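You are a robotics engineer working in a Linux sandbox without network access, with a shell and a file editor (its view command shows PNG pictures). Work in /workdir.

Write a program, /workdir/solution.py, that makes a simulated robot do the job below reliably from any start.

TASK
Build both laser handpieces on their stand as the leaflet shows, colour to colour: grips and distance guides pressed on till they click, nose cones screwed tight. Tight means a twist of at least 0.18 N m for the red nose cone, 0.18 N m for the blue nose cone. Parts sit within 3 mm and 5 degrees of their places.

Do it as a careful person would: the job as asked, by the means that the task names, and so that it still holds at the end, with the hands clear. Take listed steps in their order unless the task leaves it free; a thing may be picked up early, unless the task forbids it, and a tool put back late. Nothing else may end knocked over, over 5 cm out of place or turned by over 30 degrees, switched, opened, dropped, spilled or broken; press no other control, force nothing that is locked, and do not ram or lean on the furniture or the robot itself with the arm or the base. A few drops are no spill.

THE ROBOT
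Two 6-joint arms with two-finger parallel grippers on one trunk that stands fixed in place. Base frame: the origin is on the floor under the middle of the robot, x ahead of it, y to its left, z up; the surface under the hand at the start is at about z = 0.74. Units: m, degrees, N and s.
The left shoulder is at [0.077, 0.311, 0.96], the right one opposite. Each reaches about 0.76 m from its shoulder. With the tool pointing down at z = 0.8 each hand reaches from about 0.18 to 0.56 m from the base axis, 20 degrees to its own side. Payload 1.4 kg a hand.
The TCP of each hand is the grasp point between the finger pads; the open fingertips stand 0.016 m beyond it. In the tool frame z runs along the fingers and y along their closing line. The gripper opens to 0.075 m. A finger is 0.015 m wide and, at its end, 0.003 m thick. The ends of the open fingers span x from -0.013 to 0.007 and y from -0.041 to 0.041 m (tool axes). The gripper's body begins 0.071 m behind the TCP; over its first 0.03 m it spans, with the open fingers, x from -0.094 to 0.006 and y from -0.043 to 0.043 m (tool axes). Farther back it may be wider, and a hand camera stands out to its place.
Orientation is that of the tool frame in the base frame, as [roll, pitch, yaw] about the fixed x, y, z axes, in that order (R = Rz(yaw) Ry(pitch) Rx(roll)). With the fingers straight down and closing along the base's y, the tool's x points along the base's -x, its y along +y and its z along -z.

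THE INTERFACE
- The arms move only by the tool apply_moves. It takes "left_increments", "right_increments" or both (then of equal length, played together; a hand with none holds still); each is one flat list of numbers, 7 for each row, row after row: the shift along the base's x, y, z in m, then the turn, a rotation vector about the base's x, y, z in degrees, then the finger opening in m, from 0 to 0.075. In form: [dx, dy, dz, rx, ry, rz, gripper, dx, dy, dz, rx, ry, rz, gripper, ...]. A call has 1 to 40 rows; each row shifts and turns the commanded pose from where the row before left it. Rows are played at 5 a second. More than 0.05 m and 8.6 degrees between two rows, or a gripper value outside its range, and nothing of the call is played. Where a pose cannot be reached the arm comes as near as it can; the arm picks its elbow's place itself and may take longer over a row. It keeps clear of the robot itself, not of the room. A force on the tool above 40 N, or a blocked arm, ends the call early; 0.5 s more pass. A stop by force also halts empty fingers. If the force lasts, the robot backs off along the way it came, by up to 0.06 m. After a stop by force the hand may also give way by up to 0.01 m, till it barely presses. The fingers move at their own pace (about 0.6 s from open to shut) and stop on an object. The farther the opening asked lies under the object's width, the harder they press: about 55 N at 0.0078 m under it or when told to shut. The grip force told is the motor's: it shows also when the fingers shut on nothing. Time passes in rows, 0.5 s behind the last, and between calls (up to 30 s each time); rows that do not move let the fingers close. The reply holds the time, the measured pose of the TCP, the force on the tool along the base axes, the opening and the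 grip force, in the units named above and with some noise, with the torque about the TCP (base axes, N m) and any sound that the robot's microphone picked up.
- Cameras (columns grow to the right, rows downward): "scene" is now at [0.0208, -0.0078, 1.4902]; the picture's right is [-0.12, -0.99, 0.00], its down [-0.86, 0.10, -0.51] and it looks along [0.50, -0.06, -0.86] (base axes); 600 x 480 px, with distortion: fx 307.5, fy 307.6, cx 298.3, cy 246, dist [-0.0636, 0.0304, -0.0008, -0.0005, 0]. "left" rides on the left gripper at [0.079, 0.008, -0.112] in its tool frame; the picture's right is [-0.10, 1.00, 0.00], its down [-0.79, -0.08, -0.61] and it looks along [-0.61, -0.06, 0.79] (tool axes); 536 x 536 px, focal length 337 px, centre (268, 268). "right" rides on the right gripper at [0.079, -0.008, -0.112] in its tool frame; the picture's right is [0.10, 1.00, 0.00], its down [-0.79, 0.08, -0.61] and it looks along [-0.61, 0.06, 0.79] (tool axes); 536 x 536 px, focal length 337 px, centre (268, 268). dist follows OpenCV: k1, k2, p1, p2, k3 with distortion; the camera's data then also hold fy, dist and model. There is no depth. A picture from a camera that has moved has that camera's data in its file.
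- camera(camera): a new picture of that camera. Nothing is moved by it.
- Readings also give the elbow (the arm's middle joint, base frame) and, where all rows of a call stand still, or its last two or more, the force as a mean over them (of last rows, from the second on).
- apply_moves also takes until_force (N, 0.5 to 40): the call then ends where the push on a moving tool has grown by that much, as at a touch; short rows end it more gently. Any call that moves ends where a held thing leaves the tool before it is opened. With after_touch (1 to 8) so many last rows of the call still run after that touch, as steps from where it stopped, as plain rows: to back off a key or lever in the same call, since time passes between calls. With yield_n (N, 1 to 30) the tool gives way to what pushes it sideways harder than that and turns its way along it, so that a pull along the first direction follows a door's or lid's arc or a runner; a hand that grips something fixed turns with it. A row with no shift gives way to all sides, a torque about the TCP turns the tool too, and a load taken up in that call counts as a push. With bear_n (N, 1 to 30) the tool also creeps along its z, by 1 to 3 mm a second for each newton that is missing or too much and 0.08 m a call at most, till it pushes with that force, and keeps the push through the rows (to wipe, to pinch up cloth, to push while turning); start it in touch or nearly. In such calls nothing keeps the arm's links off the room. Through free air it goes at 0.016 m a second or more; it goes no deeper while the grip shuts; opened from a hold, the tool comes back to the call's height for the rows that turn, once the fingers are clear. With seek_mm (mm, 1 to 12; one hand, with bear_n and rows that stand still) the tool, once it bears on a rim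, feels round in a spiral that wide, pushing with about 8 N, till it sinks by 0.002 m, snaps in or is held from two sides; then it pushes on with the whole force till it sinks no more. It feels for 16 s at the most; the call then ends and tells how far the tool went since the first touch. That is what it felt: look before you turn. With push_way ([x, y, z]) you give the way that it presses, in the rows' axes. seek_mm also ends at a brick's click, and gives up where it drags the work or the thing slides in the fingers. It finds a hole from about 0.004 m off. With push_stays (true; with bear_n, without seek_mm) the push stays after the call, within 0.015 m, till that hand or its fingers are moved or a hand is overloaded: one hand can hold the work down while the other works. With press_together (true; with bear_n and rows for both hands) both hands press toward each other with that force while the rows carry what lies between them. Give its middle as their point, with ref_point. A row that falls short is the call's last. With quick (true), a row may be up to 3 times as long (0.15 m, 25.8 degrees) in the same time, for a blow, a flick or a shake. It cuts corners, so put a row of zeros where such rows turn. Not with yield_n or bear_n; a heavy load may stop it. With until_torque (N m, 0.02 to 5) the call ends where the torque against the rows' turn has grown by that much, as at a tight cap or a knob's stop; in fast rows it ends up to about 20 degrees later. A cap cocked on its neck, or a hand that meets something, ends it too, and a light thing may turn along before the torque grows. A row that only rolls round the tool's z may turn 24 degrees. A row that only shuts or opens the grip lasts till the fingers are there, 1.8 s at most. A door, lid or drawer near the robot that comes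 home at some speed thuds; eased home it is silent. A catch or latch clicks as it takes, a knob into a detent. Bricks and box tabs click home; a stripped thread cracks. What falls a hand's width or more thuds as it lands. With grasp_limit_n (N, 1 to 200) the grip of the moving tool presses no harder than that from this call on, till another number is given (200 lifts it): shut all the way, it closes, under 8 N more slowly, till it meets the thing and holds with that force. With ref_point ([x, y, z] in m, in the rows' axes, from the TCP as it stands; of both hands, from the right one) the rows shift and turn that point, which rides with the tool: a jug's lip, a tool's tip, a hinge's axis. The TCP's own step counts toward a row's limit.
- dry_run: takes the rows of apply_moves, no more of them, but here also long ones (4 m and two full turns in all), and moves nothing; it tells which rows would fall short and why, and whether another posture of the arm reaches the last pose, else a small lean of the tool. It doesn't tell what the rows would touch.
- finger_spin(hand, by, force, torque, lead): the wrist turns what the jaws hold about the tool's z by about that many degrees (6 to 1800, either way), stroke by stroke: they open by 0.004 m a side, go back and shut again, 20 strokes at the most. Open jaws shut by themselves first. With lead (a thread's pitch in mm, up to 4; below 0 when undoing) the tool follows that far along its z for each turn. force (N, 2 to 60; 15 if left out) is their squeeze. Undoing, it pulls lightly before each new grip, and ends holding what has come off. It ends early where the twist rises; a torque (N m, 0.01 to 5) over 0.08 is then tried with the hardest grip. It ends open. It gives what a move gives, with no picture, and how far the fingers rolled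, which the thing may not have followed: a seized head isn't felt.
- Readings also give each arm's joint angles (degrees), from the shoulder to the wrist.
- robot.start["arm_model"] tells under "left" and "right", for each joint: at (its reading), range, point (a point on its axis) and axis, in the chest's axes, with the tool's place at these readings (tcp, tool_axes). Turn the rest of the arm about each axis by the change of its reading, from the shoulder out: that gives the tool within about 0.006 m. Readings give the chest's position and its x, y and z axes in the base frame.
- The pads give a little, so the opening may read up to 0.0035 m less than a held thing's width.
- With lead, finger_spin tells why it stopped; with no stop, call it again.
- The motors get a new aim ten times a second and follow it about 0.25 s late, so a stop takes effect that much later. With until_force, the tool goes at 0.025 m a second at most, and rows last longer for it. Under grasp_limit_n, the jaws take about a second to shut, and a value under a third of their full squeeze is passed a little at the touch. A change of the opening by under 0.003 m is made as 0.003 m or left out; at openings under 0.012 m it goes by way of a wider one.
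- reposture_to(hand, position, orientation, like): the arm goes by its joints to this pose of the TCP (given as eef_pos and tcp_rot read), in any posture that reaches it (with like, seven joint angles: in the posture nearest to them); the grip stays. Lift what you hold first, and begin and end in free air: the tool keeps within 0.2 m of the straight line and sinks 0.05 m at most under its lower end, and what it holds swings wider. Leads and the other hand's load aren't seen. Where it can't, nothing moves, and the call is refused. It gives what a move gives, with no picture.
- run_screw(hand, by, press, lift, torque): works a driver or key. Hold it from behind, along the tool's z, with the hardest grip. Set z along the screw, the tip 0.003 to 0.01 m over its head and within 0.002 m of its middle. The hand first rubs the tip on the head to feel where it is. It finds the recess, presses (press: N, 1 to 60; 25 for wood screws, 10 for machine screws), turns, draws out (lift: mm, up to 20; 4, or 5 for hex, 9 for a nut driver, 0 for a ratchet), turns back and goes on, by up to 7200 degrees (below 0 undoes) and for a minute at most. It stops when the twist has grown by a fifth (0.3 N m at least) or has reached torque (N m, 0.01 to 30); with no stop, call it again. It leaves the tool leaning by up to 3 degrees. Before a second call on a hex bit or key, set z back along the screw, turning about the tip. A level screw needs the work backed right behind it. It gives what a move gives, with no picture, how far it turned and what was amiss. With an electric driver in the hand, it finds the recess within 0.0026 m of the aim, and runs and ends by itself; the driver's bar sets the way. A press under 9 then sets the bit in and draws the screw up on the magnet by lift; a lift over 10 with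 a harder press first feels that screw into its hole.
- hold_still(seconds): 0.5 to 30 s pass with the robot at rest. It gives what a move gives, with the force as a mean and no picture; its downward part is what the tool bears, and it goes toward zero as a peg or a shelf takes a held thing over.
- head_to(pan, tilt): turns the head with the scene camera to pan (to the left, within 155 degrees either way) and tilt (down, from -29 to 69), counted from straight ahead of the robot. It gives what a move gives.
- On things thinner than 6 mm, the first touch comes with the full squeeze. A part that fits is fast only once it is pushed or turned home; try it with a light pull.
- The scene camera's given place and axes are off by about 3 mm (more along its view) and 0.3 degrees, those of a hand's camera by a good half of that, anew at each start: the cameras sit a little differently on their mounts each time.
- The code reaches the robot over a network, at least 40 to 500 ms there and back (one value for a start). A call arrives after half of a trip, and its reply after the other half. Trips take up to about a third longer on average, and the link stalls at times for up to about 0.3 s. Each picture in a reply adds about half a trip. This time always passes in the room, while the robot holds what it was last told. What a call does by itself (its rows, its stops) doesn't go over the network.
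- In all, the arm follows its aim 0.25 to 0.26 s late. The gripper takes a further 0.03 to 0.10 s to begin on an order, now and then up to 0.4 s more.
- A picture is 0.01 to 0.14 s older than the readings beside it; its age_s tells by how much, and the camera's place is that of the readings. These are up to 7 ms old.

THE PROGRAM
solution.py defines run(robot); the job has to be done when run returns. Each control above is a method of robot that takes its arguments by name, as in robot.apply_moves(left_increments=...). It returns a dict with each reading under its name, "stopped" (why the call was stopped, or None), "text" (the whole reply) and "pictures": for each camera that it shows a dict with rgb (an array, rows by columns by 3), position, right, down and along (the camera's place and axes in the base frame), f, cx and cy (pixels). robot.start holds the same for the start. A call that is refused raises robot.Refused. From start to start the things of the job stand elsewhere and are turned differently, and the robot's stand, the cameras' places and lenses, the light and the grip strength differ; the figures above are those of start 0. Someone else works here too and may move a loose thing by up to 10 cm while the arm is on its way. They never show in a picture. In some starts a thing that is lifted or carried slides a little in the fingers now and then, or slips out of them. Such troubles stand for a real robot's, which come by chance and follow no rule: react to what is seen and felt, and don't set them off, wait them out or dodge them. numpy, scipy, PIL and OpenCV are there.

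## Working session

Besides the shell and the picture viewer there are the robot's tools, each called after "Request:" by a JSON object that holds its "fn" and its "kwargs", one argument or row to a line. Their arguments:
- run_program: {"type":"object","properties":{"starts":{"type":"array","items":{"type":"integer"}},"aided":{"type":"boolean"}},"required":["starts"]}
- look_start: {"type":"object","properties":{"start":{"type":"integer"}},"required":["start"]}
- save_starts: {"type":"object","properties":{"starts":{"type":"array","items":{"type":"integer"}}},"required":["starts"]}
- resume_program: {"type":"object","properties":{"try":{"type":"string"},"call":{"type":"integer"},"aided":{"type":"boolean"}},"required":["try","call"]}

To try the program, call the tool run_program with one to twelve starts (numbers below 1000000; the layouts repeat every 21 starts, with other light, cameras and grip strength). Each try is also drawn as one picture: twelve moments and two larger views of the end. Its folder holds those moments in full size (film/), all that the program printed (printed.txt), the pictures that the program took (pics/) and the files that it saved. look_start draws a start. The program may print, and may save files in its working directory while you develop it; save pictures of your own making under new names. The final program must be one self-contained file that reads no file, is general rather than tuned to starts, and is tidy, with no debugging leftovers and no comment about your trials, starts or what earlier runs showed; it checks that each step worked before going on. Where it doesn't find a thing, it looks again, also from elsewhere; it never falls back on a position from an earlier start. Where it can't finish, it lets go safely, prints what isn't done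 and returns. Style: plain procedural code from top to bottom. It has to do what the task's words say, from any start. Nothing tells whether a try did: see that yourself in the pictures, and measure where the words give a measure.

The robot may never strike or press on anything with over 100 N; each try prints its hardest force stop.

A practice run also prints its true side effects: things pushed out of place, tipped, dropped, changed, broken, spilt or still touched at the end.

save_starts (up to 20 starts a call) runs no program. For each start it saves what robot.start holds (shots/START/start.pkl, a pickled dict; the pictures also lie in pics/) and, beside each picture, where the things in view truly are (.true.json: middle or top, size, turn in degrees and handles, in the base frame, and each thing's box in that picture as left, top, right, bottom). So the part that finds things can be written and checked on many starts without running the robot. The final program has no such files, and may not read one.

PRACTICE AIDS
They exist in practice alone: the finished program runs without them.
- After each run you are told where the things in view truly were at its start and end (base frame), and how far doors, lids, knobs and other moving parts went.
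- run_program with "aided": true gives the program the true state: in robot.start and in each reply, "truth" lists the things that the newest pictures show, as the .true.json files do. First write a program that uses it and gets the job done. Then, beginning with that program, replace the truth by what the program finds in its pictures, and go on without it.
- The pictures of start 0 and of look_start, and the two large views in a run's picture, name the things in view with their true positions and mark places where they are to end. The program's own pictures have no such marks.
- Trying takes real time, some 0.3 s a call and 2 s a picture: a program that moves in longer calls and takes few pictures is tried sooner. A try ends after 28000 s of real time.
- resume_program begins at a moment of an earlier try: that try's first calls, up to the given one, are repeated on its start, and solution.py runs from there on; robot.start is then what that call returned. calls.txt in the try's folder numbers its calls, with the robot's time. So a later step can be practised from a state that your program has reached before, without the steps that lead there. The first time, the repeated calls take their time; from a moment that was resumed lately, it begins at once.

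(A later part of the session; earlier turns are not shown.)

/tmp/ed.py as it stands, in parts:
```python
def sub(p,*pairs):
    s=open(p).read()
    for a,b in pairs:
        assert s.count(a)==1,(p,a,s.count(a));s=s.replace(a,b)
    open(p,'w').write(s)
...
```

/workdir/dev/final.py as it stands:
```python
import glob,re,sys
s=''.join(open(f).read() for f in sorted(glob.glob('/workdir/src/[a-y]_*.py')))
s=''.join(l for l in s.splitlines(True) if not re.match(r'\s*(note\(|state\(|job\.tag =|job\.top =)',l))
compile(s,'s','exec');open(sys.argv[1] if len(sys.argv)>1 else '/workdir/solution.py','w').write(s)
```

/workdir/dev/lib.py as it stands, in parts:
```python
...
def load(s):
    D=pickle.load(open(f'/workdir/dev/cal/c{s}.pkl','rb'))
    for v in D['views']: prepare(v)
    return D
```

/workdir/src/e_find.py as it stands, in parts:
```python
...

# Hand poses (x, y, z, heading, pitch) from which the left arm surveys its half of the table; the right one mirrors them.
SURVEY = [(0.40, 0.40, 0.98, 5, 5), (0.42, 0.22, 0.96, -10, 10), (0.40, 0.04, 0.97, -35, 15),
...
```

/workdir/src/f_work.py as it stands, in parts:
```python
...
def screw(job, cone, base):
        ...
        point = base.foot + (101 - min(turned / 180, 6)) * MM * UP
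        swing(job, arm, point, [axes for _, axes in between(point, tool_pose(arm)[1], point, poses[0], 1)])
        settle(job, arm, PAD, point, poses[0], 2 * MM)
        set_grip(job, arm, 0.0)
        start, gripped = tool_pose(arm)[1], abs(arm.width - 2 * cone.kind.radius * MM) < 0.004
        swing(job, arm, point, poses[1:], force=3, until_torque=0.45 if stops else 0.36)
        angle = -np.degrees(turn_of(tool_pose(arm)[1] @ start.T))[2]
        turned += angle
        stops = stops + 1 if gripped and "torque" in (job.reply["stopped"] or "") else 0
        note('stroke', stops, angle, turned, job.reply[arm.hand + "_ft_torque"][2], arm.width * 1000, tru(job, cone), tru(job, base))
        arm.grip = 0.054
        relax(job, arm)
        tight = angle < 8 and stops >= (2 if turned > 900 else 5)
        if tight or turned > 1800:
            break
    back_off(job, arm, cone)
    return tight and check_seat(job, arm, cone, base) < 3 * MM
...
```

```bash
cd /workdir && cat > /tmp/e6.py <<'E'
exec(open('/tmp/ed.py').read())
sub('src/f_work.py',('"torque" in (job.reply["stopped"] or "")','"the torque grew" in job.reply["text"]'))
sub('src/e_find.py',('from which the left arm surveys its half of the table; the right one mirrors them.','from which the left arm surveys the table; the right one mirrors them.'))
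E
python3 /tmp/e6.py; python3 dev/final.py /tmp/final.py
cat > /tmp/eq.py <<'E'
import sys,glob,pickle,json,copy
def env(d):
    g={'__name__':'x'};exec(''.join(open(f).read() for f in sorted(glob.glob(d+'/[a-y]_*.py'))),g);g['note']=lambda *a:None;g['tru']=lambda *a:None;return g
out=[]
for d in('/tmp/src_v38','/workdir/src'):
    g=env(d);np=g['np'];R=[]
    L=pickle.load(open('/workdir/runs/037_start140/log.pkl','rb'))
    n,job=pickle.load(open('/workdir/runs/037_start140/ck_before_gripred.pkl','rb'))
    for p in job.parts: p.kind=g['KINDS'][p.name];p.found=False
    V=[g['prepare'](v) for v in L['pics'][:14]];g['calibrate'](job.arms,V);R+=[a.offset for a in job.arms.values()]
    for p in job.parts: g['find'](job,V,p,['upright']);R.append(p.foot)
    p=job.parts[6];R+=[np.r_[f.foot,f.axis,f.share] for w in('fallen','leaning') for f in g['candidates'](job,V[7:10],p,w)[:3]]
    how=g['plan'](job,job.parts[2],job.parts[0]);R+=[how[1].ravel(),how[2:]]
    R+=g['route'](job,how[0],job.parts[2].foot+[0,0,0.12],how[1]);R.append(g['FINGER_POINTS'].ravel())
    out.append(np.concatenate(R))
print(len(out[0]),len(out[1]),np.abs(out[0]-out[1]).max())
E
time python3 /tmp/eq.py; python3 dev/final.py; grep -n 'note\|tru(\|state(\|job.tag\|job.top\|open(\|pickle' solution.py; wc -l solution.py
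```

```text
518 518 0.0
1480 solution.py
real	0m53.323s
user	0m55.013s
sys	0m0.891s
```

Request:
{"fn": "run_program", "kwargs": {
  "starts": [144,145,146,147,148,149,150,151,152,153,154,155]
}}

```text
start 144: the program ran to its end; ended at 942 s after 526 calls; force stops 0; side effects: none; picture: runs/041_start144/film.png
truly, at the start (base frame, m): handpiece stand middle [0.502, 0.021, 0.762], turned -155.0 degrees; red focus lens middle [0.48, -0.195, 0.757], turned -90.0 degrees; tip lens middle [0.525, -0.215, 0.752], turned -90.0 degrees; blue focus lens middle [0.48, -0.285, 0.757], turned -90.0 degrees; tip lens middle [0.525, -0.265, 0.752], turned -90.0 degrees; red handpiece grip middle [0.569, 0.211, 0.792], turned -87.0 degrees; red nose cone middle [0.484, 0.297, 0.77], turned -87.0 degrees; red distance guide middle [0.57, -0.298, 0.771], turned -90.0 degrees; blue handpiece grip middle [0.564, 0.301, 0.792], turned -87.0 degrees; blue nose cone middle [0.489, 0.207, 0.77], turned -87.0 degrees; blue distance guide middle [0.57, -0.182, 0.771], turned -90.0 degrees; grip tray middle [0.527, 0.254, 0.747], turned -87.0 degrees; optics tray middle [0.525, -0.24, 0.747], turned -90.0 degrees
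truly, at the end (base frame, m): handpiece stand middle [0.501, 0.021, 0.762], turned -155.0 degrees; red handpiece grip middle [0.556, 0.041, 0.816], turned -109.0 degrees; red nose cone middle [0.556, 0.041, 0.878], turned -138.0 degrees; red distance guide middle [0.556, 0.041, 0.919], turned -56.0 degrees; blue handpiece grip middle [0.452, -0.009, 0.816], turned -126.0 degrees; blue nose cone middle [0.452, -0.009, 0.878], turned -137.0 degrees; blue distance guide middle [0.452, -0.009, 0.919], turned -68.0 degrees; grip tray middle [0.527, 0.254, 0.747], turned -87.0 degrees; optics tray middle [0.525, -0.24, 0.747], turned -90.0 degrees
Both handpieces are built.

start 145: the program ran to its end; ended at 843 s after 507 calls; force stops 0; side effects: none; picture: runs/041_start145/film.png
truly, at the start (base frame, m): handpiece stand middle [0.524, 0.04, 0.762], turned 11.0 degrees; red focus lens middle [0.48, -0.195, 0.757], turned -90.0 degrees; tip lens middle [0.525, -0.215, 0.752], turned -90.0 degrees; blue focus lens middle [0.48, -0.285, 0.757], turned -90.0 degrees; tip lens middle [0.525, -0.265, 0.752], turned -90.0 degrees; red handpiece grip middle [0.558, 0.229, 0.792], turned -95.0 degrees; red nose cone middle [0.486, 0.326, 0.77], turned -95.0 degrees; red distance guide middle [0.57, -0.298, 0.771], turned -90.0 degrees; blue handpiece grip middle [0.566, 0.319, 0.792], turned -95.0 degrees; blue nose cone middle [0.478, 0.236, 0.77], turned -95.0 degrees; blue distance guide middle [0.57, -0.182, 0.771], turned -90.0 degrees; grip tray middle [0.522, 0.278, 0.747], turned -95.0 degrees; optics tray middle [0.525, -0.24, 0.747], turned -90.0 degrees
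truly, at the end (base frame, m): handpiece stand middle [0.524, 0.04, 0.762], turned 11.0 degrees; red handpiece grip middle [0.466, 0.035, 0.816], turned -123.0 degrees; red nose cone middle [0.466, 0.035, 0.878], turned -155.0 degrees; red distance guide middle [0.466, 0.035, 0.919], turned -52.0 degrees; blue handpiece grip middle [0.579, 0.057, 0.816], turned -128.0 degrees; blue nose cone middle [0.579, 0.057, 0.878], turned -140.0 degrees; blue distance guide middle [0.579, 0.057, 0.919], turned -66.0 degrees; grip tray middle [0.522, 0.277, 0.747], turned -95.0 degrees; optics tray middle [0.525, -0.24, 0.747], turned -90.0 degrees
Both handpieces are built.

start 146: the program ran to its end; ended at 1029 s after 521 calls; force stops 0; side effects: none; picture: runs/041_start146/film.png
truly, at the start (base frame, m): handpiece stand middle [0.51, 0.056, 0.762], turned 29.0 degrees; red focus lens middle [0.48, -0.145, 0.757], turned -90.0 degrees; tip lens middle [0.525, -0.165, 0.752], turned -90.0 degrees; blue focus lens middle [0.48, -0.235, 0.757], turned -90.0 degrees; tip lens middle [0.525, -0.215, 0.752], turned -90.0 degrees; red handpiece grip middle [0.572, 0.292, 0.792], turned -79.0 degrees; red nose cone middle [0.476, 0.365, 0.77], turned -79.0 degrees; red distance guide middle [0.57, -0.248, 0.771], turned -90.0 degrees; blue handpiece grip middle [0.554, 0.38, 0.792], turned -79.0 degrees; blue nose cone middle [0.493, 0.277, 0.77], turned -79.0 degrees; blue distance guide middle [0.57, -0.132, 0.771], turned -90.0 degrees; optics tray middle [0.525, -0.19, 0.747], turned -90.0 degrees; grip tray middle [0.524, 0.329, 0.747], turned -79.0 degrees
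truly, at the end (base frame, m): handpiece stand middle [0.51, 0.056, 0.762], turned 29.0 degrees; tip lens middle [0.558, 0.09, 0.906], turned -55.0 degrees; red handpiece grip middle [0.456, 0.033, 0.816], turned -114.0 degrees; red nose cone middle [0.456, 0.033, 0.878], turned -141.0 degrees; red distance guide middle [0.456, 0.033, 0.919], turned -58.0 degrees; blue handpiece grip middle [0.557, 0.089, 0.816], turned -115.0 degrees; blue nose cone middle [0.557, 0.089, 0.878], turned -138.0 degrees; blue distance guide middle [0.557, 0.089, 0.919], turned -73.0 degrees; grip tray middle [0.524, 0.329, 0.747], turned -79.0 degrees; optics tray middle [0.525, -0.19, 0.747], turned -90.0 degrees
Both handpieces are built.

start 147: the program ran to its end; ended at 1111 s after 582 calls; force stops 0; side effects: none; picture: runs/041_start147/film.png
truly, at the start (base frame, m): handpiece stand middle [0.516, 0.048, 0.762], turned 168.0 degrees; red focus lens middle [0.48, -0.195, 0.757], turned -90.0 degrees; tip lens middle [0.525, -0.215, 0.752], turned -90.0 degrees; blue focus lens middle [0.48, -0.285, 0.757], turned -90.0 degrees; tip lens middle [0.525, -0.265, 0.752], turned -90.0 degrees; red handpiece grip middle [0.565, 0.215, 0.792], turned -90.0 degrees; red nose cone middle [0.485, 0.305, 0.77], turned -90.0 degrees; red distance guide middle [0.57, -0.298, 0.771], turned -90.0 degrees; blue handpiece grip middle [0.565, 0.305, 0.792], turned -90.0 degrees; blue nose cone middle [0.485, 0.215, 0.77], turned -90.0 degrees; blue distance guide middle [0.57, -0.182, 0.771], turned -90.0 degrees; grip tray middle [0.525, 0.26, 0.747], turned -90.0 degrees; optics tray middle [0.525, -0.24, 0.747], turned -90.0 degrees
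truly, at the end (base frame, m): handpiece stand middle [0.516, 0.048, 0.762], turned 168.0 degrees; red handpiece grip middle [0.571, 0.03, 0.816], turned -109.0 degrees; red nose cone middle [0.571, 0.03, 0.878], turned -141.0 degrees; red distance guide middle [0.571, 0.03, 0.919], turned -57.0 degrees; blue handpiece grip middle [0.458, 0.054, 0.816], turned -123.0 degrees; blue nose cone middle [0.458, 0.054, 0.878], turned -140.0 degrees; blue distance guide middle [0.458, 0.054, 0.919], turned -62.0 degrees; grip tray middle [0.525, 0.26, 0.747], turned -90.0 degrees; optics tray middle [0.525, -0.24, 0.747], turned -90.0 degrees
Both handpieces are built.

start 148: the program ran to its end; ended at 1036 s after 511 calls; force stops 0; side effects: none; picture: runs/041_start148/film.png
truly, at the start (base frame, m): handpiece stand middle [0.533, 0.013, 0.762], turned -61.0 degrees; red focus lens middle [0.48, -0.195, 0.757], turned -90.0 degrees; tip lens middle [0.525, -0.215, 0.752], turned -90.0 degrees; blue focus lens middle [0.48, -0.285, 0.757], turned -90.0 degrees; tip lens middle [0.525, -0.265, 0.752], turned -90.0 degrees; red handpiece grip middle [0.565, 0.221, 0.792], turned -92.0 degrees; red nose cone middle [0.487, 0.313, 0.77], turned -92.0 degrees; red distance guide middle [0.57, -0.298, 0.771], turned -90.0 degrees; blue handpiece grip middle [0.567, 0.311, 0.792], turned -92.0 degrees; blue nose cone middle [0.485, 0.223, 0.77], turned -92.0 degrees; blue distance guide middle [0.57, -0.182, 0.771], turned -90.0 degrees; grip tray middle [0.526, 0.267, 0.747], turned -92.0 degrees; optics tray middle [0.525, -0.24, 0.747], turned -90.0 degrees
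truly, at the end (base frame, m): handpiece stand middle [0.533, 0.013, 0.762], turned -61.0 degrees; red handpiece grip middle [0.51, 0.066, 0.816], turned -114.0 degrees; red nose cone middle [0.51, 0.066, 0.878], turned -143.0 degrees; red distance guide middle [0.51, 0.066, 0.919], turned -47.0 degrees; blue handpiece grip middle [0.567, -0.035, 0.816], turned -132.0 degrees; blue nose cone middle [0.567, -0.035, 0.878], turned -138.0 degrees; blue distance guide middle [0.567, -0.035, 0.919], turned -73.0 degrees; grip tray middle [0.526, 0.267, 0.747], turned -92.0 degrees; optics tray middle [0.525, -0.24, 0.747], turned -90.0 degrees
Both handpieces are built.

start 149: the program ran to its end; ended at 808 s after 415 calls; force stops 0; side effects: hp cone red on the floor; picture: runs/041_start149/film.png
truly, at the start (base frame, m): handpiece stand middle [0.512, 0.029, 0.762], turned 14.0 degrees; red focus lens middle [0.48, -0.195, 0.757], turned -90.0 degrees; tip lens middle [0.525, -0.215, 0.752], turned -90.0 degrees; blue focus lens middle [0.48, -0.285, 0.757], turned -90.0 degrees; tip lens middle [0.525, -0.265, 0.752], turned -90.0 degrees; red handpiece grip middle [0.569, 0.195, 0.792], turned -90.0 degrees; red nose cone middle [0.488, 0.284, 0.77], turned -90.0 degrees; red distance guide middle [0.57, -0.298, 0.771], turned -90.0 degrees; blue handpiece grip middle [0.568, 0.285, 0.792], turned -90.0 degrees; blue nose cone middle [0.489, 0.194, 0.77], turned -90.0 degrees; blue distance guide middle [0.57, -0.182, 0.771], turned -90.0 degrees; optics tray middle [0.525, -0.24, 0.747], turned -90.0 degrees; grip tray middle [0.529, 0.24, 0.747], turned -90.0 degrees
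truly, at the end (base frame, m): handpiece stand middle [0.512, 0.029, 0.762], turned 15.0 degrees; red focus lens middle [0.454, 0.02, 0.865], turned -65.0 degrees; tip lens middle [0.525, -0.215, 0.752], turned -90.0 degrees; tip lens middle [0.525, -0.265, 0.752], turned -90.0 degrees; red handpiece grip middle [0.454, 0.02, 0.816], turned -113.0 degrees; red distance guide middle [0.57, -0.298, 0.771], turned -90.0 degrees; blue handpiece grip middle [0.566, 0.05, 0.816], turned -118.0 degrees; blue nose cone middle [0.566, 0.05, 0.878], turned -128.0 degrees; blue distance guide middle [0.57, -0.182, 0.771], turned -90.0 degrees; grip tray middle [0.507, 0.225, 0.747], turned -97.0 degrees; optics tray middle [0.525, -0.24, 0.747], turned -90.0 degrees
The red nose cone can't be found.
Not done: the nose cone of the red handpiece.
Not done: the tip lens of the red handpiece.
Not done: the tip lens of the blue handpiece.
Not done: the distance guide of the red handpiece.
Not done: the distance guide of the blue handpiece.

start 150: the program ran to its end; ended at 880 s after 515 calls; force stops 0; side effects: none; picture: runs/041_start150/film.png
truly, at the start (base frame, m): handpiece stand middle [0.446, 0.066, 0.762], turned -76.0 degrees; red focus lens middle [0.48, -0.145, 0.757], turned -90.0 degrees; tip lens middle [0.525, -0.165, 0.752], turned -90.0 degrees; blue focus lens middle [0.48, -0.235, 0.757], turned -90.0 degrees; tip lens middle [0.525, -0.215, 0.752], turned -90.0 degrees; red handpiece grip middle [0.565, 0.286, 0.792], turned -88.0 degrees; red nose cone middle [0.483, 0.374, 0.77], turned -88.0 degrees; red distance guide middle [0.57, -0.248, 0.771], turned -90.0 degrees; blue handpiece grip middle [0.563, 0.376, 0.792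], turned -88.0 degrees; blue nose cone middle [0.485, 0.284, 0.77], turned -88.0 degrees; blue distance guide middle [0.57, -0.132, 0.771], turned -90.0 degrees; grip tray middle [0.524, 0.33, 0.747], turned -88.0 degrees; optics tray middle [0.525, -0.19, 0.747], turned -90.0 degrees
truly, at the end (base frame, m): handpiece stand middle [0.446, 0.066, 0.762], turned -76.0 degrees; red handpiece grip middle [0.437, 0.123, 0.816], turned -119.0 degrees; red nose cone middle [0.437, 0.123, 0.878], turned -146.0 degrees; red distance guide middle [0.437, 0.123, 0.919], turned -50.0 degrees; blue handpiece grip middle [0.466, 0.011, 0.816], turned -137.0 degrees; blue nose cone middle [0.466, 0.011, 0.878], turned -143.0 degrees; blue distance guide middle [0.466, 0.011, 0.919], turned -73.0 degrees; grip tray middle [0.524, 0.33, 0.747], turned -88.0 degrees; optics tray middle [0.525, -0.19, 0.747], turned -90.0 degrees
Both handpieces are built.

start 151: the program ran to its end; ended at 979 s after 527 calls; force stops 0; side effects: none; picture: runs/041_start151/film.png
truly, at the start (base frame, m): handpiece stand middle [0.494, 0.016, 0.762], turned -142.0 degrees; red focus lens middle [0.48, -0.195, 0.757], turned -90.0 degrees; tip lens middle [0.525, -0.215, 0.752], turned -90.0 degrees; blue focus lens middle [0.48, -0.285, 0.757], turned -90.0 degrees; tip lens middle [0.525, -0.265, 0.752], turned -90.0 degrees; red handpiece grip middle [0.564, 0.211, 0.792], turned -93.0 degrees; red nose cone middle [0.489, 0.305, 0.77], turned -93.0 degrees; red distance guide middle [0.57, -0.298, 0.771], turned -90.0 degrees; blue handpiece grip middle [0.569, 0.301, 0.792], turned -93.0 degrees; blue nose cone middle [0.484, 0.215, 0.77], turned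 -93.0 degrees; blue distance guide middle [0.57, -0.182, 0.771], turned -90.0 degrees; optics tray middle [0.525, -0.24, 0.747], turned -90.0 degrees; grip tray middle [0.527, 0.258, 0.747], turned -93.0 degrees
truly, at the end (base frame, m): handpiece stand middle [0.494, 0.016, 0.762], turned -142.0 degrees; red handpiece grip middle [0.544, 0.047, 0.816], turned -112.0 degrees; red nose cone middle [0.544, 0.047, 0.878], turned -151.0 degrees; red distance guide middle [0.544, 0.047, 0.919], turned -54.0 degrees; blue handpiece grip middle [0.452, -0.024, 0.816], turned -137.0 degrees; blue nose cone middle [0.452, -0.024, 0.878], turned -139.0 degrees; blue distance guide middle [0.452, -0.024, 0.919], turned -68.0 degrees; grip tray middle [0.527, 0.258, 0.747], turned -93.0 degrees; optics tray middle [0.525, -0.24, 0.747], turned -90.0 degrees
Both handpieces are built.

start 152: the program ran to its end; ended at 970 s after 499 calls; force stops 0; side effects: none; picture: runs/041_start152/film.png
truly, at the start (base frame, m): handpiece stand middle [0.439, 0.146, 0.762], turned 30.0 degrees; red focus lens middle [0.48, -0.095, 0.757], turned -90.0 degrees; tip lens middle [0.525, -0.115, 0.752], turned -90.0 degrees; blue focus lens middle [0.48, -0.185, 0.757], turned -90.0 degrees; tip lens middle [0.525, -0.165, 0.752], turned -90.0 degrees; red handpiece grip middle [0.581, 0.346, 0.792], turned -85.0 degrees; red nose cone middle [0.494, 0.429, 0.77], turned -85.0 degrees; red distance guide middle [0.57, -0.198, 0.771], turned -90.0 degrees; blue handpiece grip middle [0.574, 0.435, 0.792], turned -85.0 degrees; blue nose cone middle [0.501, 0.339, 0.77], turned -85.0 degrees; blue distance guide middle [0.57, -0.082, 0.771], turned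 -90.0 degrees; grip tray middle [0.538, 0.387, 0.747], turned -85.0 degrees; optics tray middle [0.525, -0.14, 0.747], turned -90.0 degrees
truly, at the end (base frame, m): handpiece stand middle [0.439, 0.146, 0.762], turned 30.0 degrees; tip lens middle [0.487, 0.18, 0.906], turned -62.0 degrees; red handpiece grip middle [0.386, 0.122, 0.816], turned -123.0 degrees; red nose cone middle [0.386, 0.122, 0.878], turned -145.0 degrees; red distance guide middle [0.386, 0.122, 0.919], turned -49.0 degrees; blue handpiece grip middle [0.486, 0.18, 0.816], turned -118.0 degrees; blue nose cone middle [0.486, 0.18, 0.878], turned -127.0 degrees; blue distance guide middle [0.486, 0.18, 0.919], turned -64.0 degrees; grip tray middle [0.538, 0.387, 0.747], turned -85.0 degrees; optics tray middle [0.525, -0.14, 0.747], turned -90.0 degrees
Both handpieces are built.

start 153: the program ran to its end; ended at 841 s after 489 calls; force stops 0; side effects: none; picture: runs/041_start153/film.png
truly, at the start (base frame, m): handpiece stand middle [0.493, -0.038, 0.762], turned -91.0 degrees; red focus lens middle [0.43, -0.245, 0.757], turned -90.0 degrees; tip lens middle [0.475, -0.265, 0.752], turned -90.0 degrees; blue focus lens middle [0.43, -0.335, 0.757], turned -90.0 degrees; tip lens middle [0.475, -0.315, 0.752], turned -90.0 degrees; red handpiece grip middle [0.518, 0.181, 0.792], turned -89.0 degrees; red nose cone middle [0.437, 0.27, 0.77], turned -89.0 degrees; red distance guide middle [0.52, -0.348, 0.771], turned -90.0 degrees; blue handpiece grip middle [0.517, 0.271, 0.792], turned -89.0 degrees; blue nose cone middle [0.438, 0.18, 0.77], turned -89.0 degrees; blue distance guide middle [0.52, -0.232, 0.771], turned -90.0 degrees; grip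 tray middle [0.478, 0.225, 0.747], turned -89.0 degrees; optics tray middle [0.475, -0.29, 0.747], turned -90.0 degrees
truly, at the end (base frame, m): handpiece stand middle [0.493, -0.038, 0.762], turned -91.0 degrees; red handpiece grip middle [0.5, 0.019, 0.816], turned -112.0 degrees; red nose cone middle [0.5, 0.019, 0.878], turned -139.0 degrees; red distance guide middle [0.5, 0.019, 0.919], turned -42.0 degrees; blue handpiece grip middle [0.497, -0.097, 0.816], turned -131.0 degrees; blue nose cone middle [0.497, -0.097, 0.878], turned -147.0 degrees; blue distance guide middle [0.497, -0.097, 0.919], turned -71.0 degrees; optics tray middle [0.475, -0.29, 0.747], turned -90.0 degrees; grip tray middle [0.478, 0.225, 0.747], turned -89.0 degrees
Both handpieces are built.

start 154: the program ran to its end; ended at 853 s after 510 calls; force stops 0; side effects: none; picture: runs/041_start154/film.png
truly, at the start (base frame, m): handpiece stand middle [0.503, -0.007, 0.762], turned -152.0 degrees; red focus lens middle [0.48, -0.195, 0.757], turned -90.0 degrees; tip lens middle [0.525, -0.215, 0.752], turned -90.0 degrees; blue focus lens middle [0.48, -0.285, 0.757], turned -90.0 degrees; tip lens middle [0.525, -0.265, 0.752], turned -90.0 degrees; red handpiece grip middle [0.567, 0.202, 0.792], turned -88.0 degrees; red nose cone middle [0.484, 0.289, 0.77], turned -88.0 degrees; red distance guide middle [0.57, -0.298, 0.771], turned -90.0 degrees; blue handpiece grip middle [0.564, 0.292, 0.792], turned -88.0 degrees; blue nose cone middle [0.487, 0.199, 0.77], turned -88.0 degrees; blue distance guide middle [0.57, -0.182, 0.771], turned -90.0 degrees; grip tray middle [0.526, 0.245, 0.747], turned -88.0 degrees; optics tray middle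 [0.525, -0.24, 0.747], turned -90.0 degrees
truly, at the end (base frame, m): handpiece stand middle [0.503, -0.006, 0.762], turned -152.0 degrees; tip lens middle [0.557, 0.015, 0.906], turned -55.0 degrees; red handpiece grip middle [0.557, 0.015, 0.816], turned -111.0 degrees; red nose cone middle [0.557, 0.015, 0.878], turned -142.0 degrees; red distance guide middle [0.557, 0.015, 0.919], turned -58.0 degrees; blue handpiece grip middle [0.454, -0.039, 0.816], turned -131.0 degrees; blue nose cone middle [0.454, -0.039, 0.878], turned -136.0 degrees; blue distance guide middle [0.454, -0.039, 0.919], turned -70.0 degrees; optics tray middle [0.525, -0.24, 0.747], turned -90.0 degrees; grip tray middle [0.526, 0.245, 0.747], turned -88.0 degrees
Both handpieces are built.

start 155: the program ran to its end; ended at 1059 s after 517 calls; force stops 0; side effects: none; picture: runs/041_start155/film.png
truly, at the start (base frame, m): handpiece stand middle [0.517, -0.034, 0.762], turned -3.0 degrees; red focus lens middle [0.48, -0.195, 0.757], turned -90.0 degrees; tip lens middle [0.525, -0.215, 0.752], turned -90.0 degrees; blue focus lens middle [0.48, -0.285, 0.757], turned -90.0 degrees; tip lens middle [0.525, -0.265, 0.752], turned -90.0 degrees; red handpiece grip middle [0.564, 0.225, 0.792], turned -95.0 degrees; red nose cone middle [0.493, 0.322, 0.77], turned -95.0 degrees; red distance guide middle [0.57, -0.298, 0.771], turned -90.0 degrees; blue handpiece grip middle [0.573, 0.315, 0.792], turned -95.0 degrees; blue nose cone middle [0.485, 0.233, 0.77], turned -95.0 degrees; blue distance guide middle [0.57, -0.182, 0.771], turned -90.0 degrees; grip tray middle [0.529, 0.274, 0.747], turned -95.0 degrees; optics tray middle [0.525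, -0.24, 0.747], turned -90.0 degrees
truly, at the end (base frame, m): handpiece stand middle [0.517, -0.034, 0.762], turned -3.0 degrees; red handpiece grip middle [0.459, -0.025, 0.816], turned -128.0 degrees; red nose cone middle [0.459, -0.025, 0.878], turned -157.0 degrees; red distance guide middle [0.459, -0.025, 0.919], turned -50.0 degrees; blue handpiece grip middle [0.575, -0.032, 0.816], turned -135.0 degrees; blue nose cone middle [0.575, -0.032, 0.878], turned -142.0 degrees; blue distance guide middle [0.575, -0.032, 0.919], turned -71.0 degrees; grip tray middle [0.529, 0.274, 0.747], turned -95.0 degrees; optics tray middle [0.525, -0.24, 0.747], turned -90.0 degrees
Both handpieces are built.
```

```bash
cd /workdir; cp solution.py /tmp/solution_v41.py; cp -r src /tmp/src_v41; ls runs/041_start149/pics | grep png | awk '{printf "%s ", $0}' | sed 's/\.png//g' | cut -c1-1500; echo; cat runs/041_start149/printed.txt | head -8
```

```text
000_left 000_right 000_scene 002_left 004_left 007_left 009_left 011_left 014_left 016_left 020_right 022_right 024_right 027_right 029_right 032_right 034_right 038_left 040_left 042_left 055_left 060_left 084_left 086_left 088_left 097_left 102_left 119_right 121_right 123_right 130_right 135_right 153_right 156_right 158_right 161_right 163_right 169_right 174_right 193_right 196_right 200_left 202_left 204_left 211_left 216_left 232_left 235_left 237_left 239_left 304_left 306_left 308_left 310_left 318_left 323_left 325_left 327_left 329_left 331_left 334_left 336_left 338_left 340_left 342_left 344_left 347_left 358_left 365_right 367_right 369_right 371_right 373_right 376_left 380_right 382_right 385_left 389_right 392_left 395_right 398_left 402_right 405_left 408_right 410_right 414_left 417_right 420_left 423_right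 426_left 430_right 432_right 434_right 437_left 439_left 443_right 446_left 449_right 452_left 455_right 458_left 462_right 465_left 

The red nose cone can't be found.
Not done: the nose cone of the red handpiece.
Not done: the tip lens of the red handpiece.
Not done: the tip lens of the blue handpiece.
Not done: the distance guide of the red handpiece.
Not done: the distance guide of the blue handpiece.
```

View /workdir/runs/041_start149/film.png

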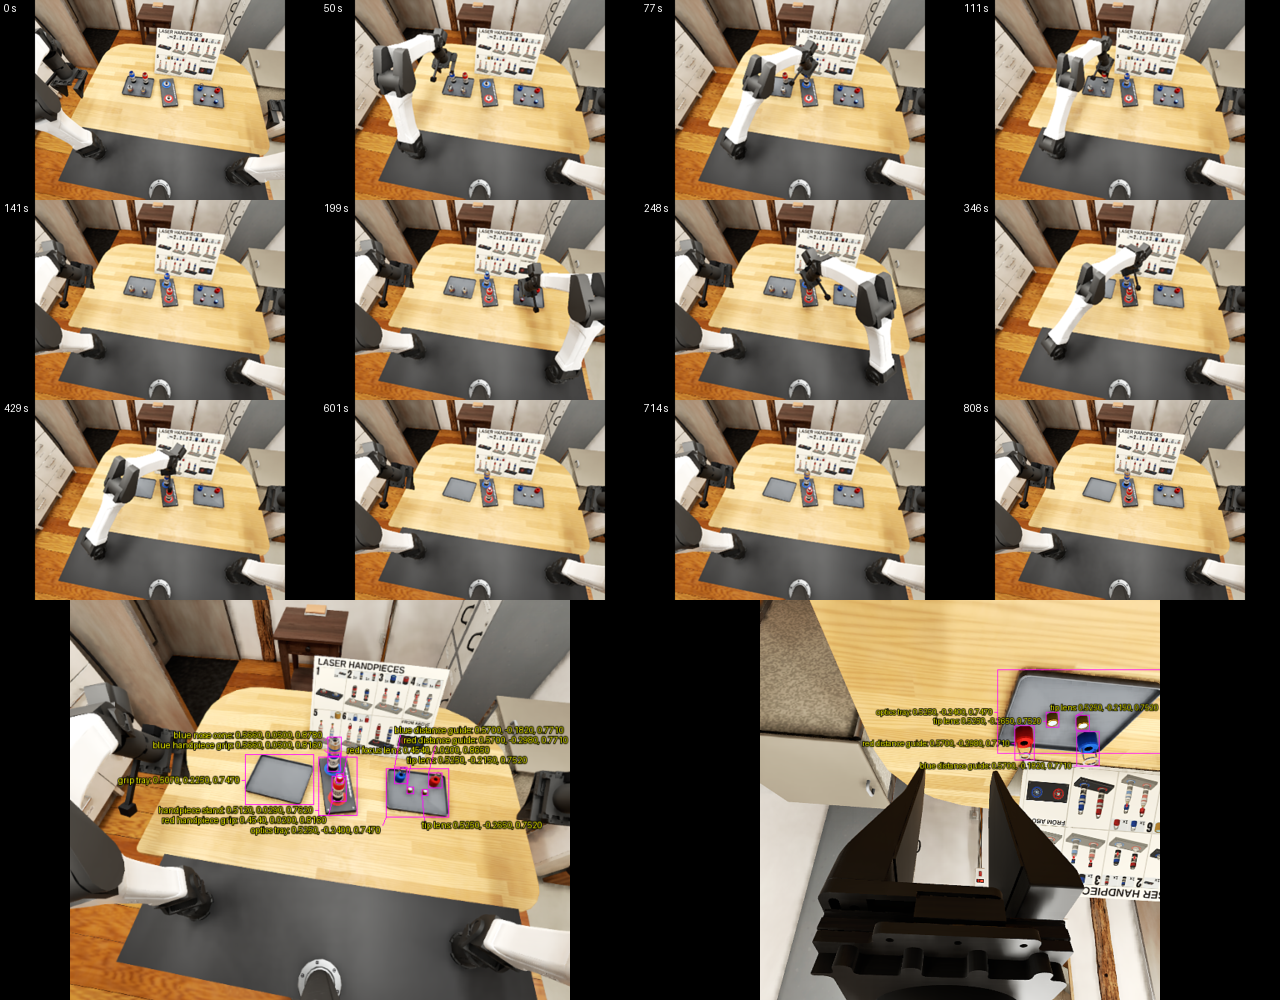

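```bash
cd /workdir; ls runs | tail -15; cat runs/041_start149/printed.txt | head -50; ls runs/041_start149/pics | grep png | sed -n 70,130p | tr '\n' ' '; cat /tmp/v2.py; cat /tmp/ls.py
```

```text
038_start143
039_start143
040_start143
041_start144
041_start145
041_start146
041_start147
041_start148
041_start149
041_start150
041_start151
041_start152
041_start153
041_start154
041_start155
The red nose cone can't be found.
Not done: the nose cone of the red handpiece.
Not done: the tip lens of the red handpiece.
Not done: the tip lens of the blue handpiece.
Not done: the distance guide of the red handpiece.
Not done: the distance guide of the blue handpiece.
367_right.png 369_right.png 371_right.png 373_right.png 376_left.png 380_right.png 382_right.png 385_left.png 389_right.png 392_left.png 395_right.png 398_left.png 402_right.png 405_left.png 408_right.png 410_right.png 414_left.png 417_right.png 420_left.png 423_right.png 426_left.png 430_right.png 432_right.png 434_right.png 437_left.png 439_left.png 443_right.png 446_left.png 449_right.png 452_left.png 455_right.png 458_left.png 462_right.png 465_left.png exec(open('/workdir/dev/lib.py').read())
ims=[]
for a in sys.argv[1:]:
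    run,idx=a.split(':')
    L=pickle.load(open(glob.glob('/workdir/runs/'+run)[0]+'/log.pkl','rb'));print(run,len(L['pics']))
    for i in idx.split(','):
        v=L['pics'][int(i)];im=v.rgb[...,::-1].copy();cv2.putText(im,f'{run} {i} c{v.call} {v.tag}',(5,20),0,0.6,(0,255,255),2);ims.append(im)
sheet(ims,c=3)
exec(open('/workdir/dev/lib.py').read())
L=pickle.load(open(glob.glob('/workdir/runs/'+sys.argv[1])[0]+'/log.pkl','rb'))
print(' '.join(f"{i}:{v.tag[:2]}{'' if v.held is None else '*'+v.held.colour[0]}" for i,v in enumerate(L['pics'])))
```

```bash
cd /workdir; wc -l src/*; sed -n 295,375p runs/041_start149/calls.txt | cut -c1-220
```

```text
  298 src/a_base.py
  130 src/b_move.py
  242 src/c_see.py
   92 src/d_plan.py
  257 src/e_find.py
  483 src/f_work.py
 1502 total
295 484.8 s apply_moves
296 484.9 s camera
297 496.2 s apply_moves
298 496.2 s camera
299 499.5 s apply_moves
300 499.6 s camera
301 503.0 s apply_moves
302 503.1 s camera
303 504.7 s apply_moves
304 504.8 s camera
305 505.8 s apply_moves
306 506.8 s apply_moves
307 507.7 s apply_moves
308 508.7 s apply_moves
309 509.5 s apply_moves
310 510.4 s apply_moves
311 512.1 s apply_moves
312 513.2 s apply_moves
313 514.2 s apply_moves
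314 515.2 s apply_moves
315 515.2 s camera
316 522.0 s apply_moves
317 523.2 s apply_moves
318 523.9 s apply_moves
319 531.3 s apply_moves
320 536.5 s apply_moves
321 536.5 s camera
322 539.4 s apply_moves
323 539.4 s camera
324 542.3 s apply_moves
325 542.3 s camera
326 544.9 s apply_moves
327 545.0 s camera
328 548.0 s apply_moves
329 548.1 s camera
330 554.9 s apply_moves
331 561.8 s apply_moves
332 561.8 s camera
333 567.2 s apply_moves
334 572.0 s apply_moves
335 572.0 s camera
336 577.3 s apply_moves
337 577.3 s camera
338 591.5 s apply_moves
339 596.3 s apply_moves
340 596.3 s camera
341 601.3 s apply_moves
342 604.7 s apply_moves
343 604.8 s camera
344 608.2 s apply_moves
345 611.6 s apply_moves
346 611.7 s camera
347 615.2 s apply_moves
348 618.5 s apply_moves
349 618.6 s camera
350 622.1 s apply_moves
351 625.5 s apply_moves
352 625.6 s camera
353 629.0 s apply_moves
354 634.3 s apply_moves
355 634.3 s camera
356 640.2 s apply_moves
357 645.2 s apply_moves
358 645.2 s camera
359 651.6 s apply_moves
360 655.7 s apply_moves
361 655.8 s camera
362 660.0 s apply_moves
363 660.1 s camera
364 673.6 s apply_moves
365 677.6 s apply_moves
366 677.7 s camera
367 681.7 s apply_moves
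368 684.1 s apply_moves
369 684.1 s camera
370 686.6 s apply_moves
371 689.0 s apply_moves
372 689.0 s camera
373 692.3 s apply_moves
374 697.1 s apply_moves
375 697.1 s camera
```

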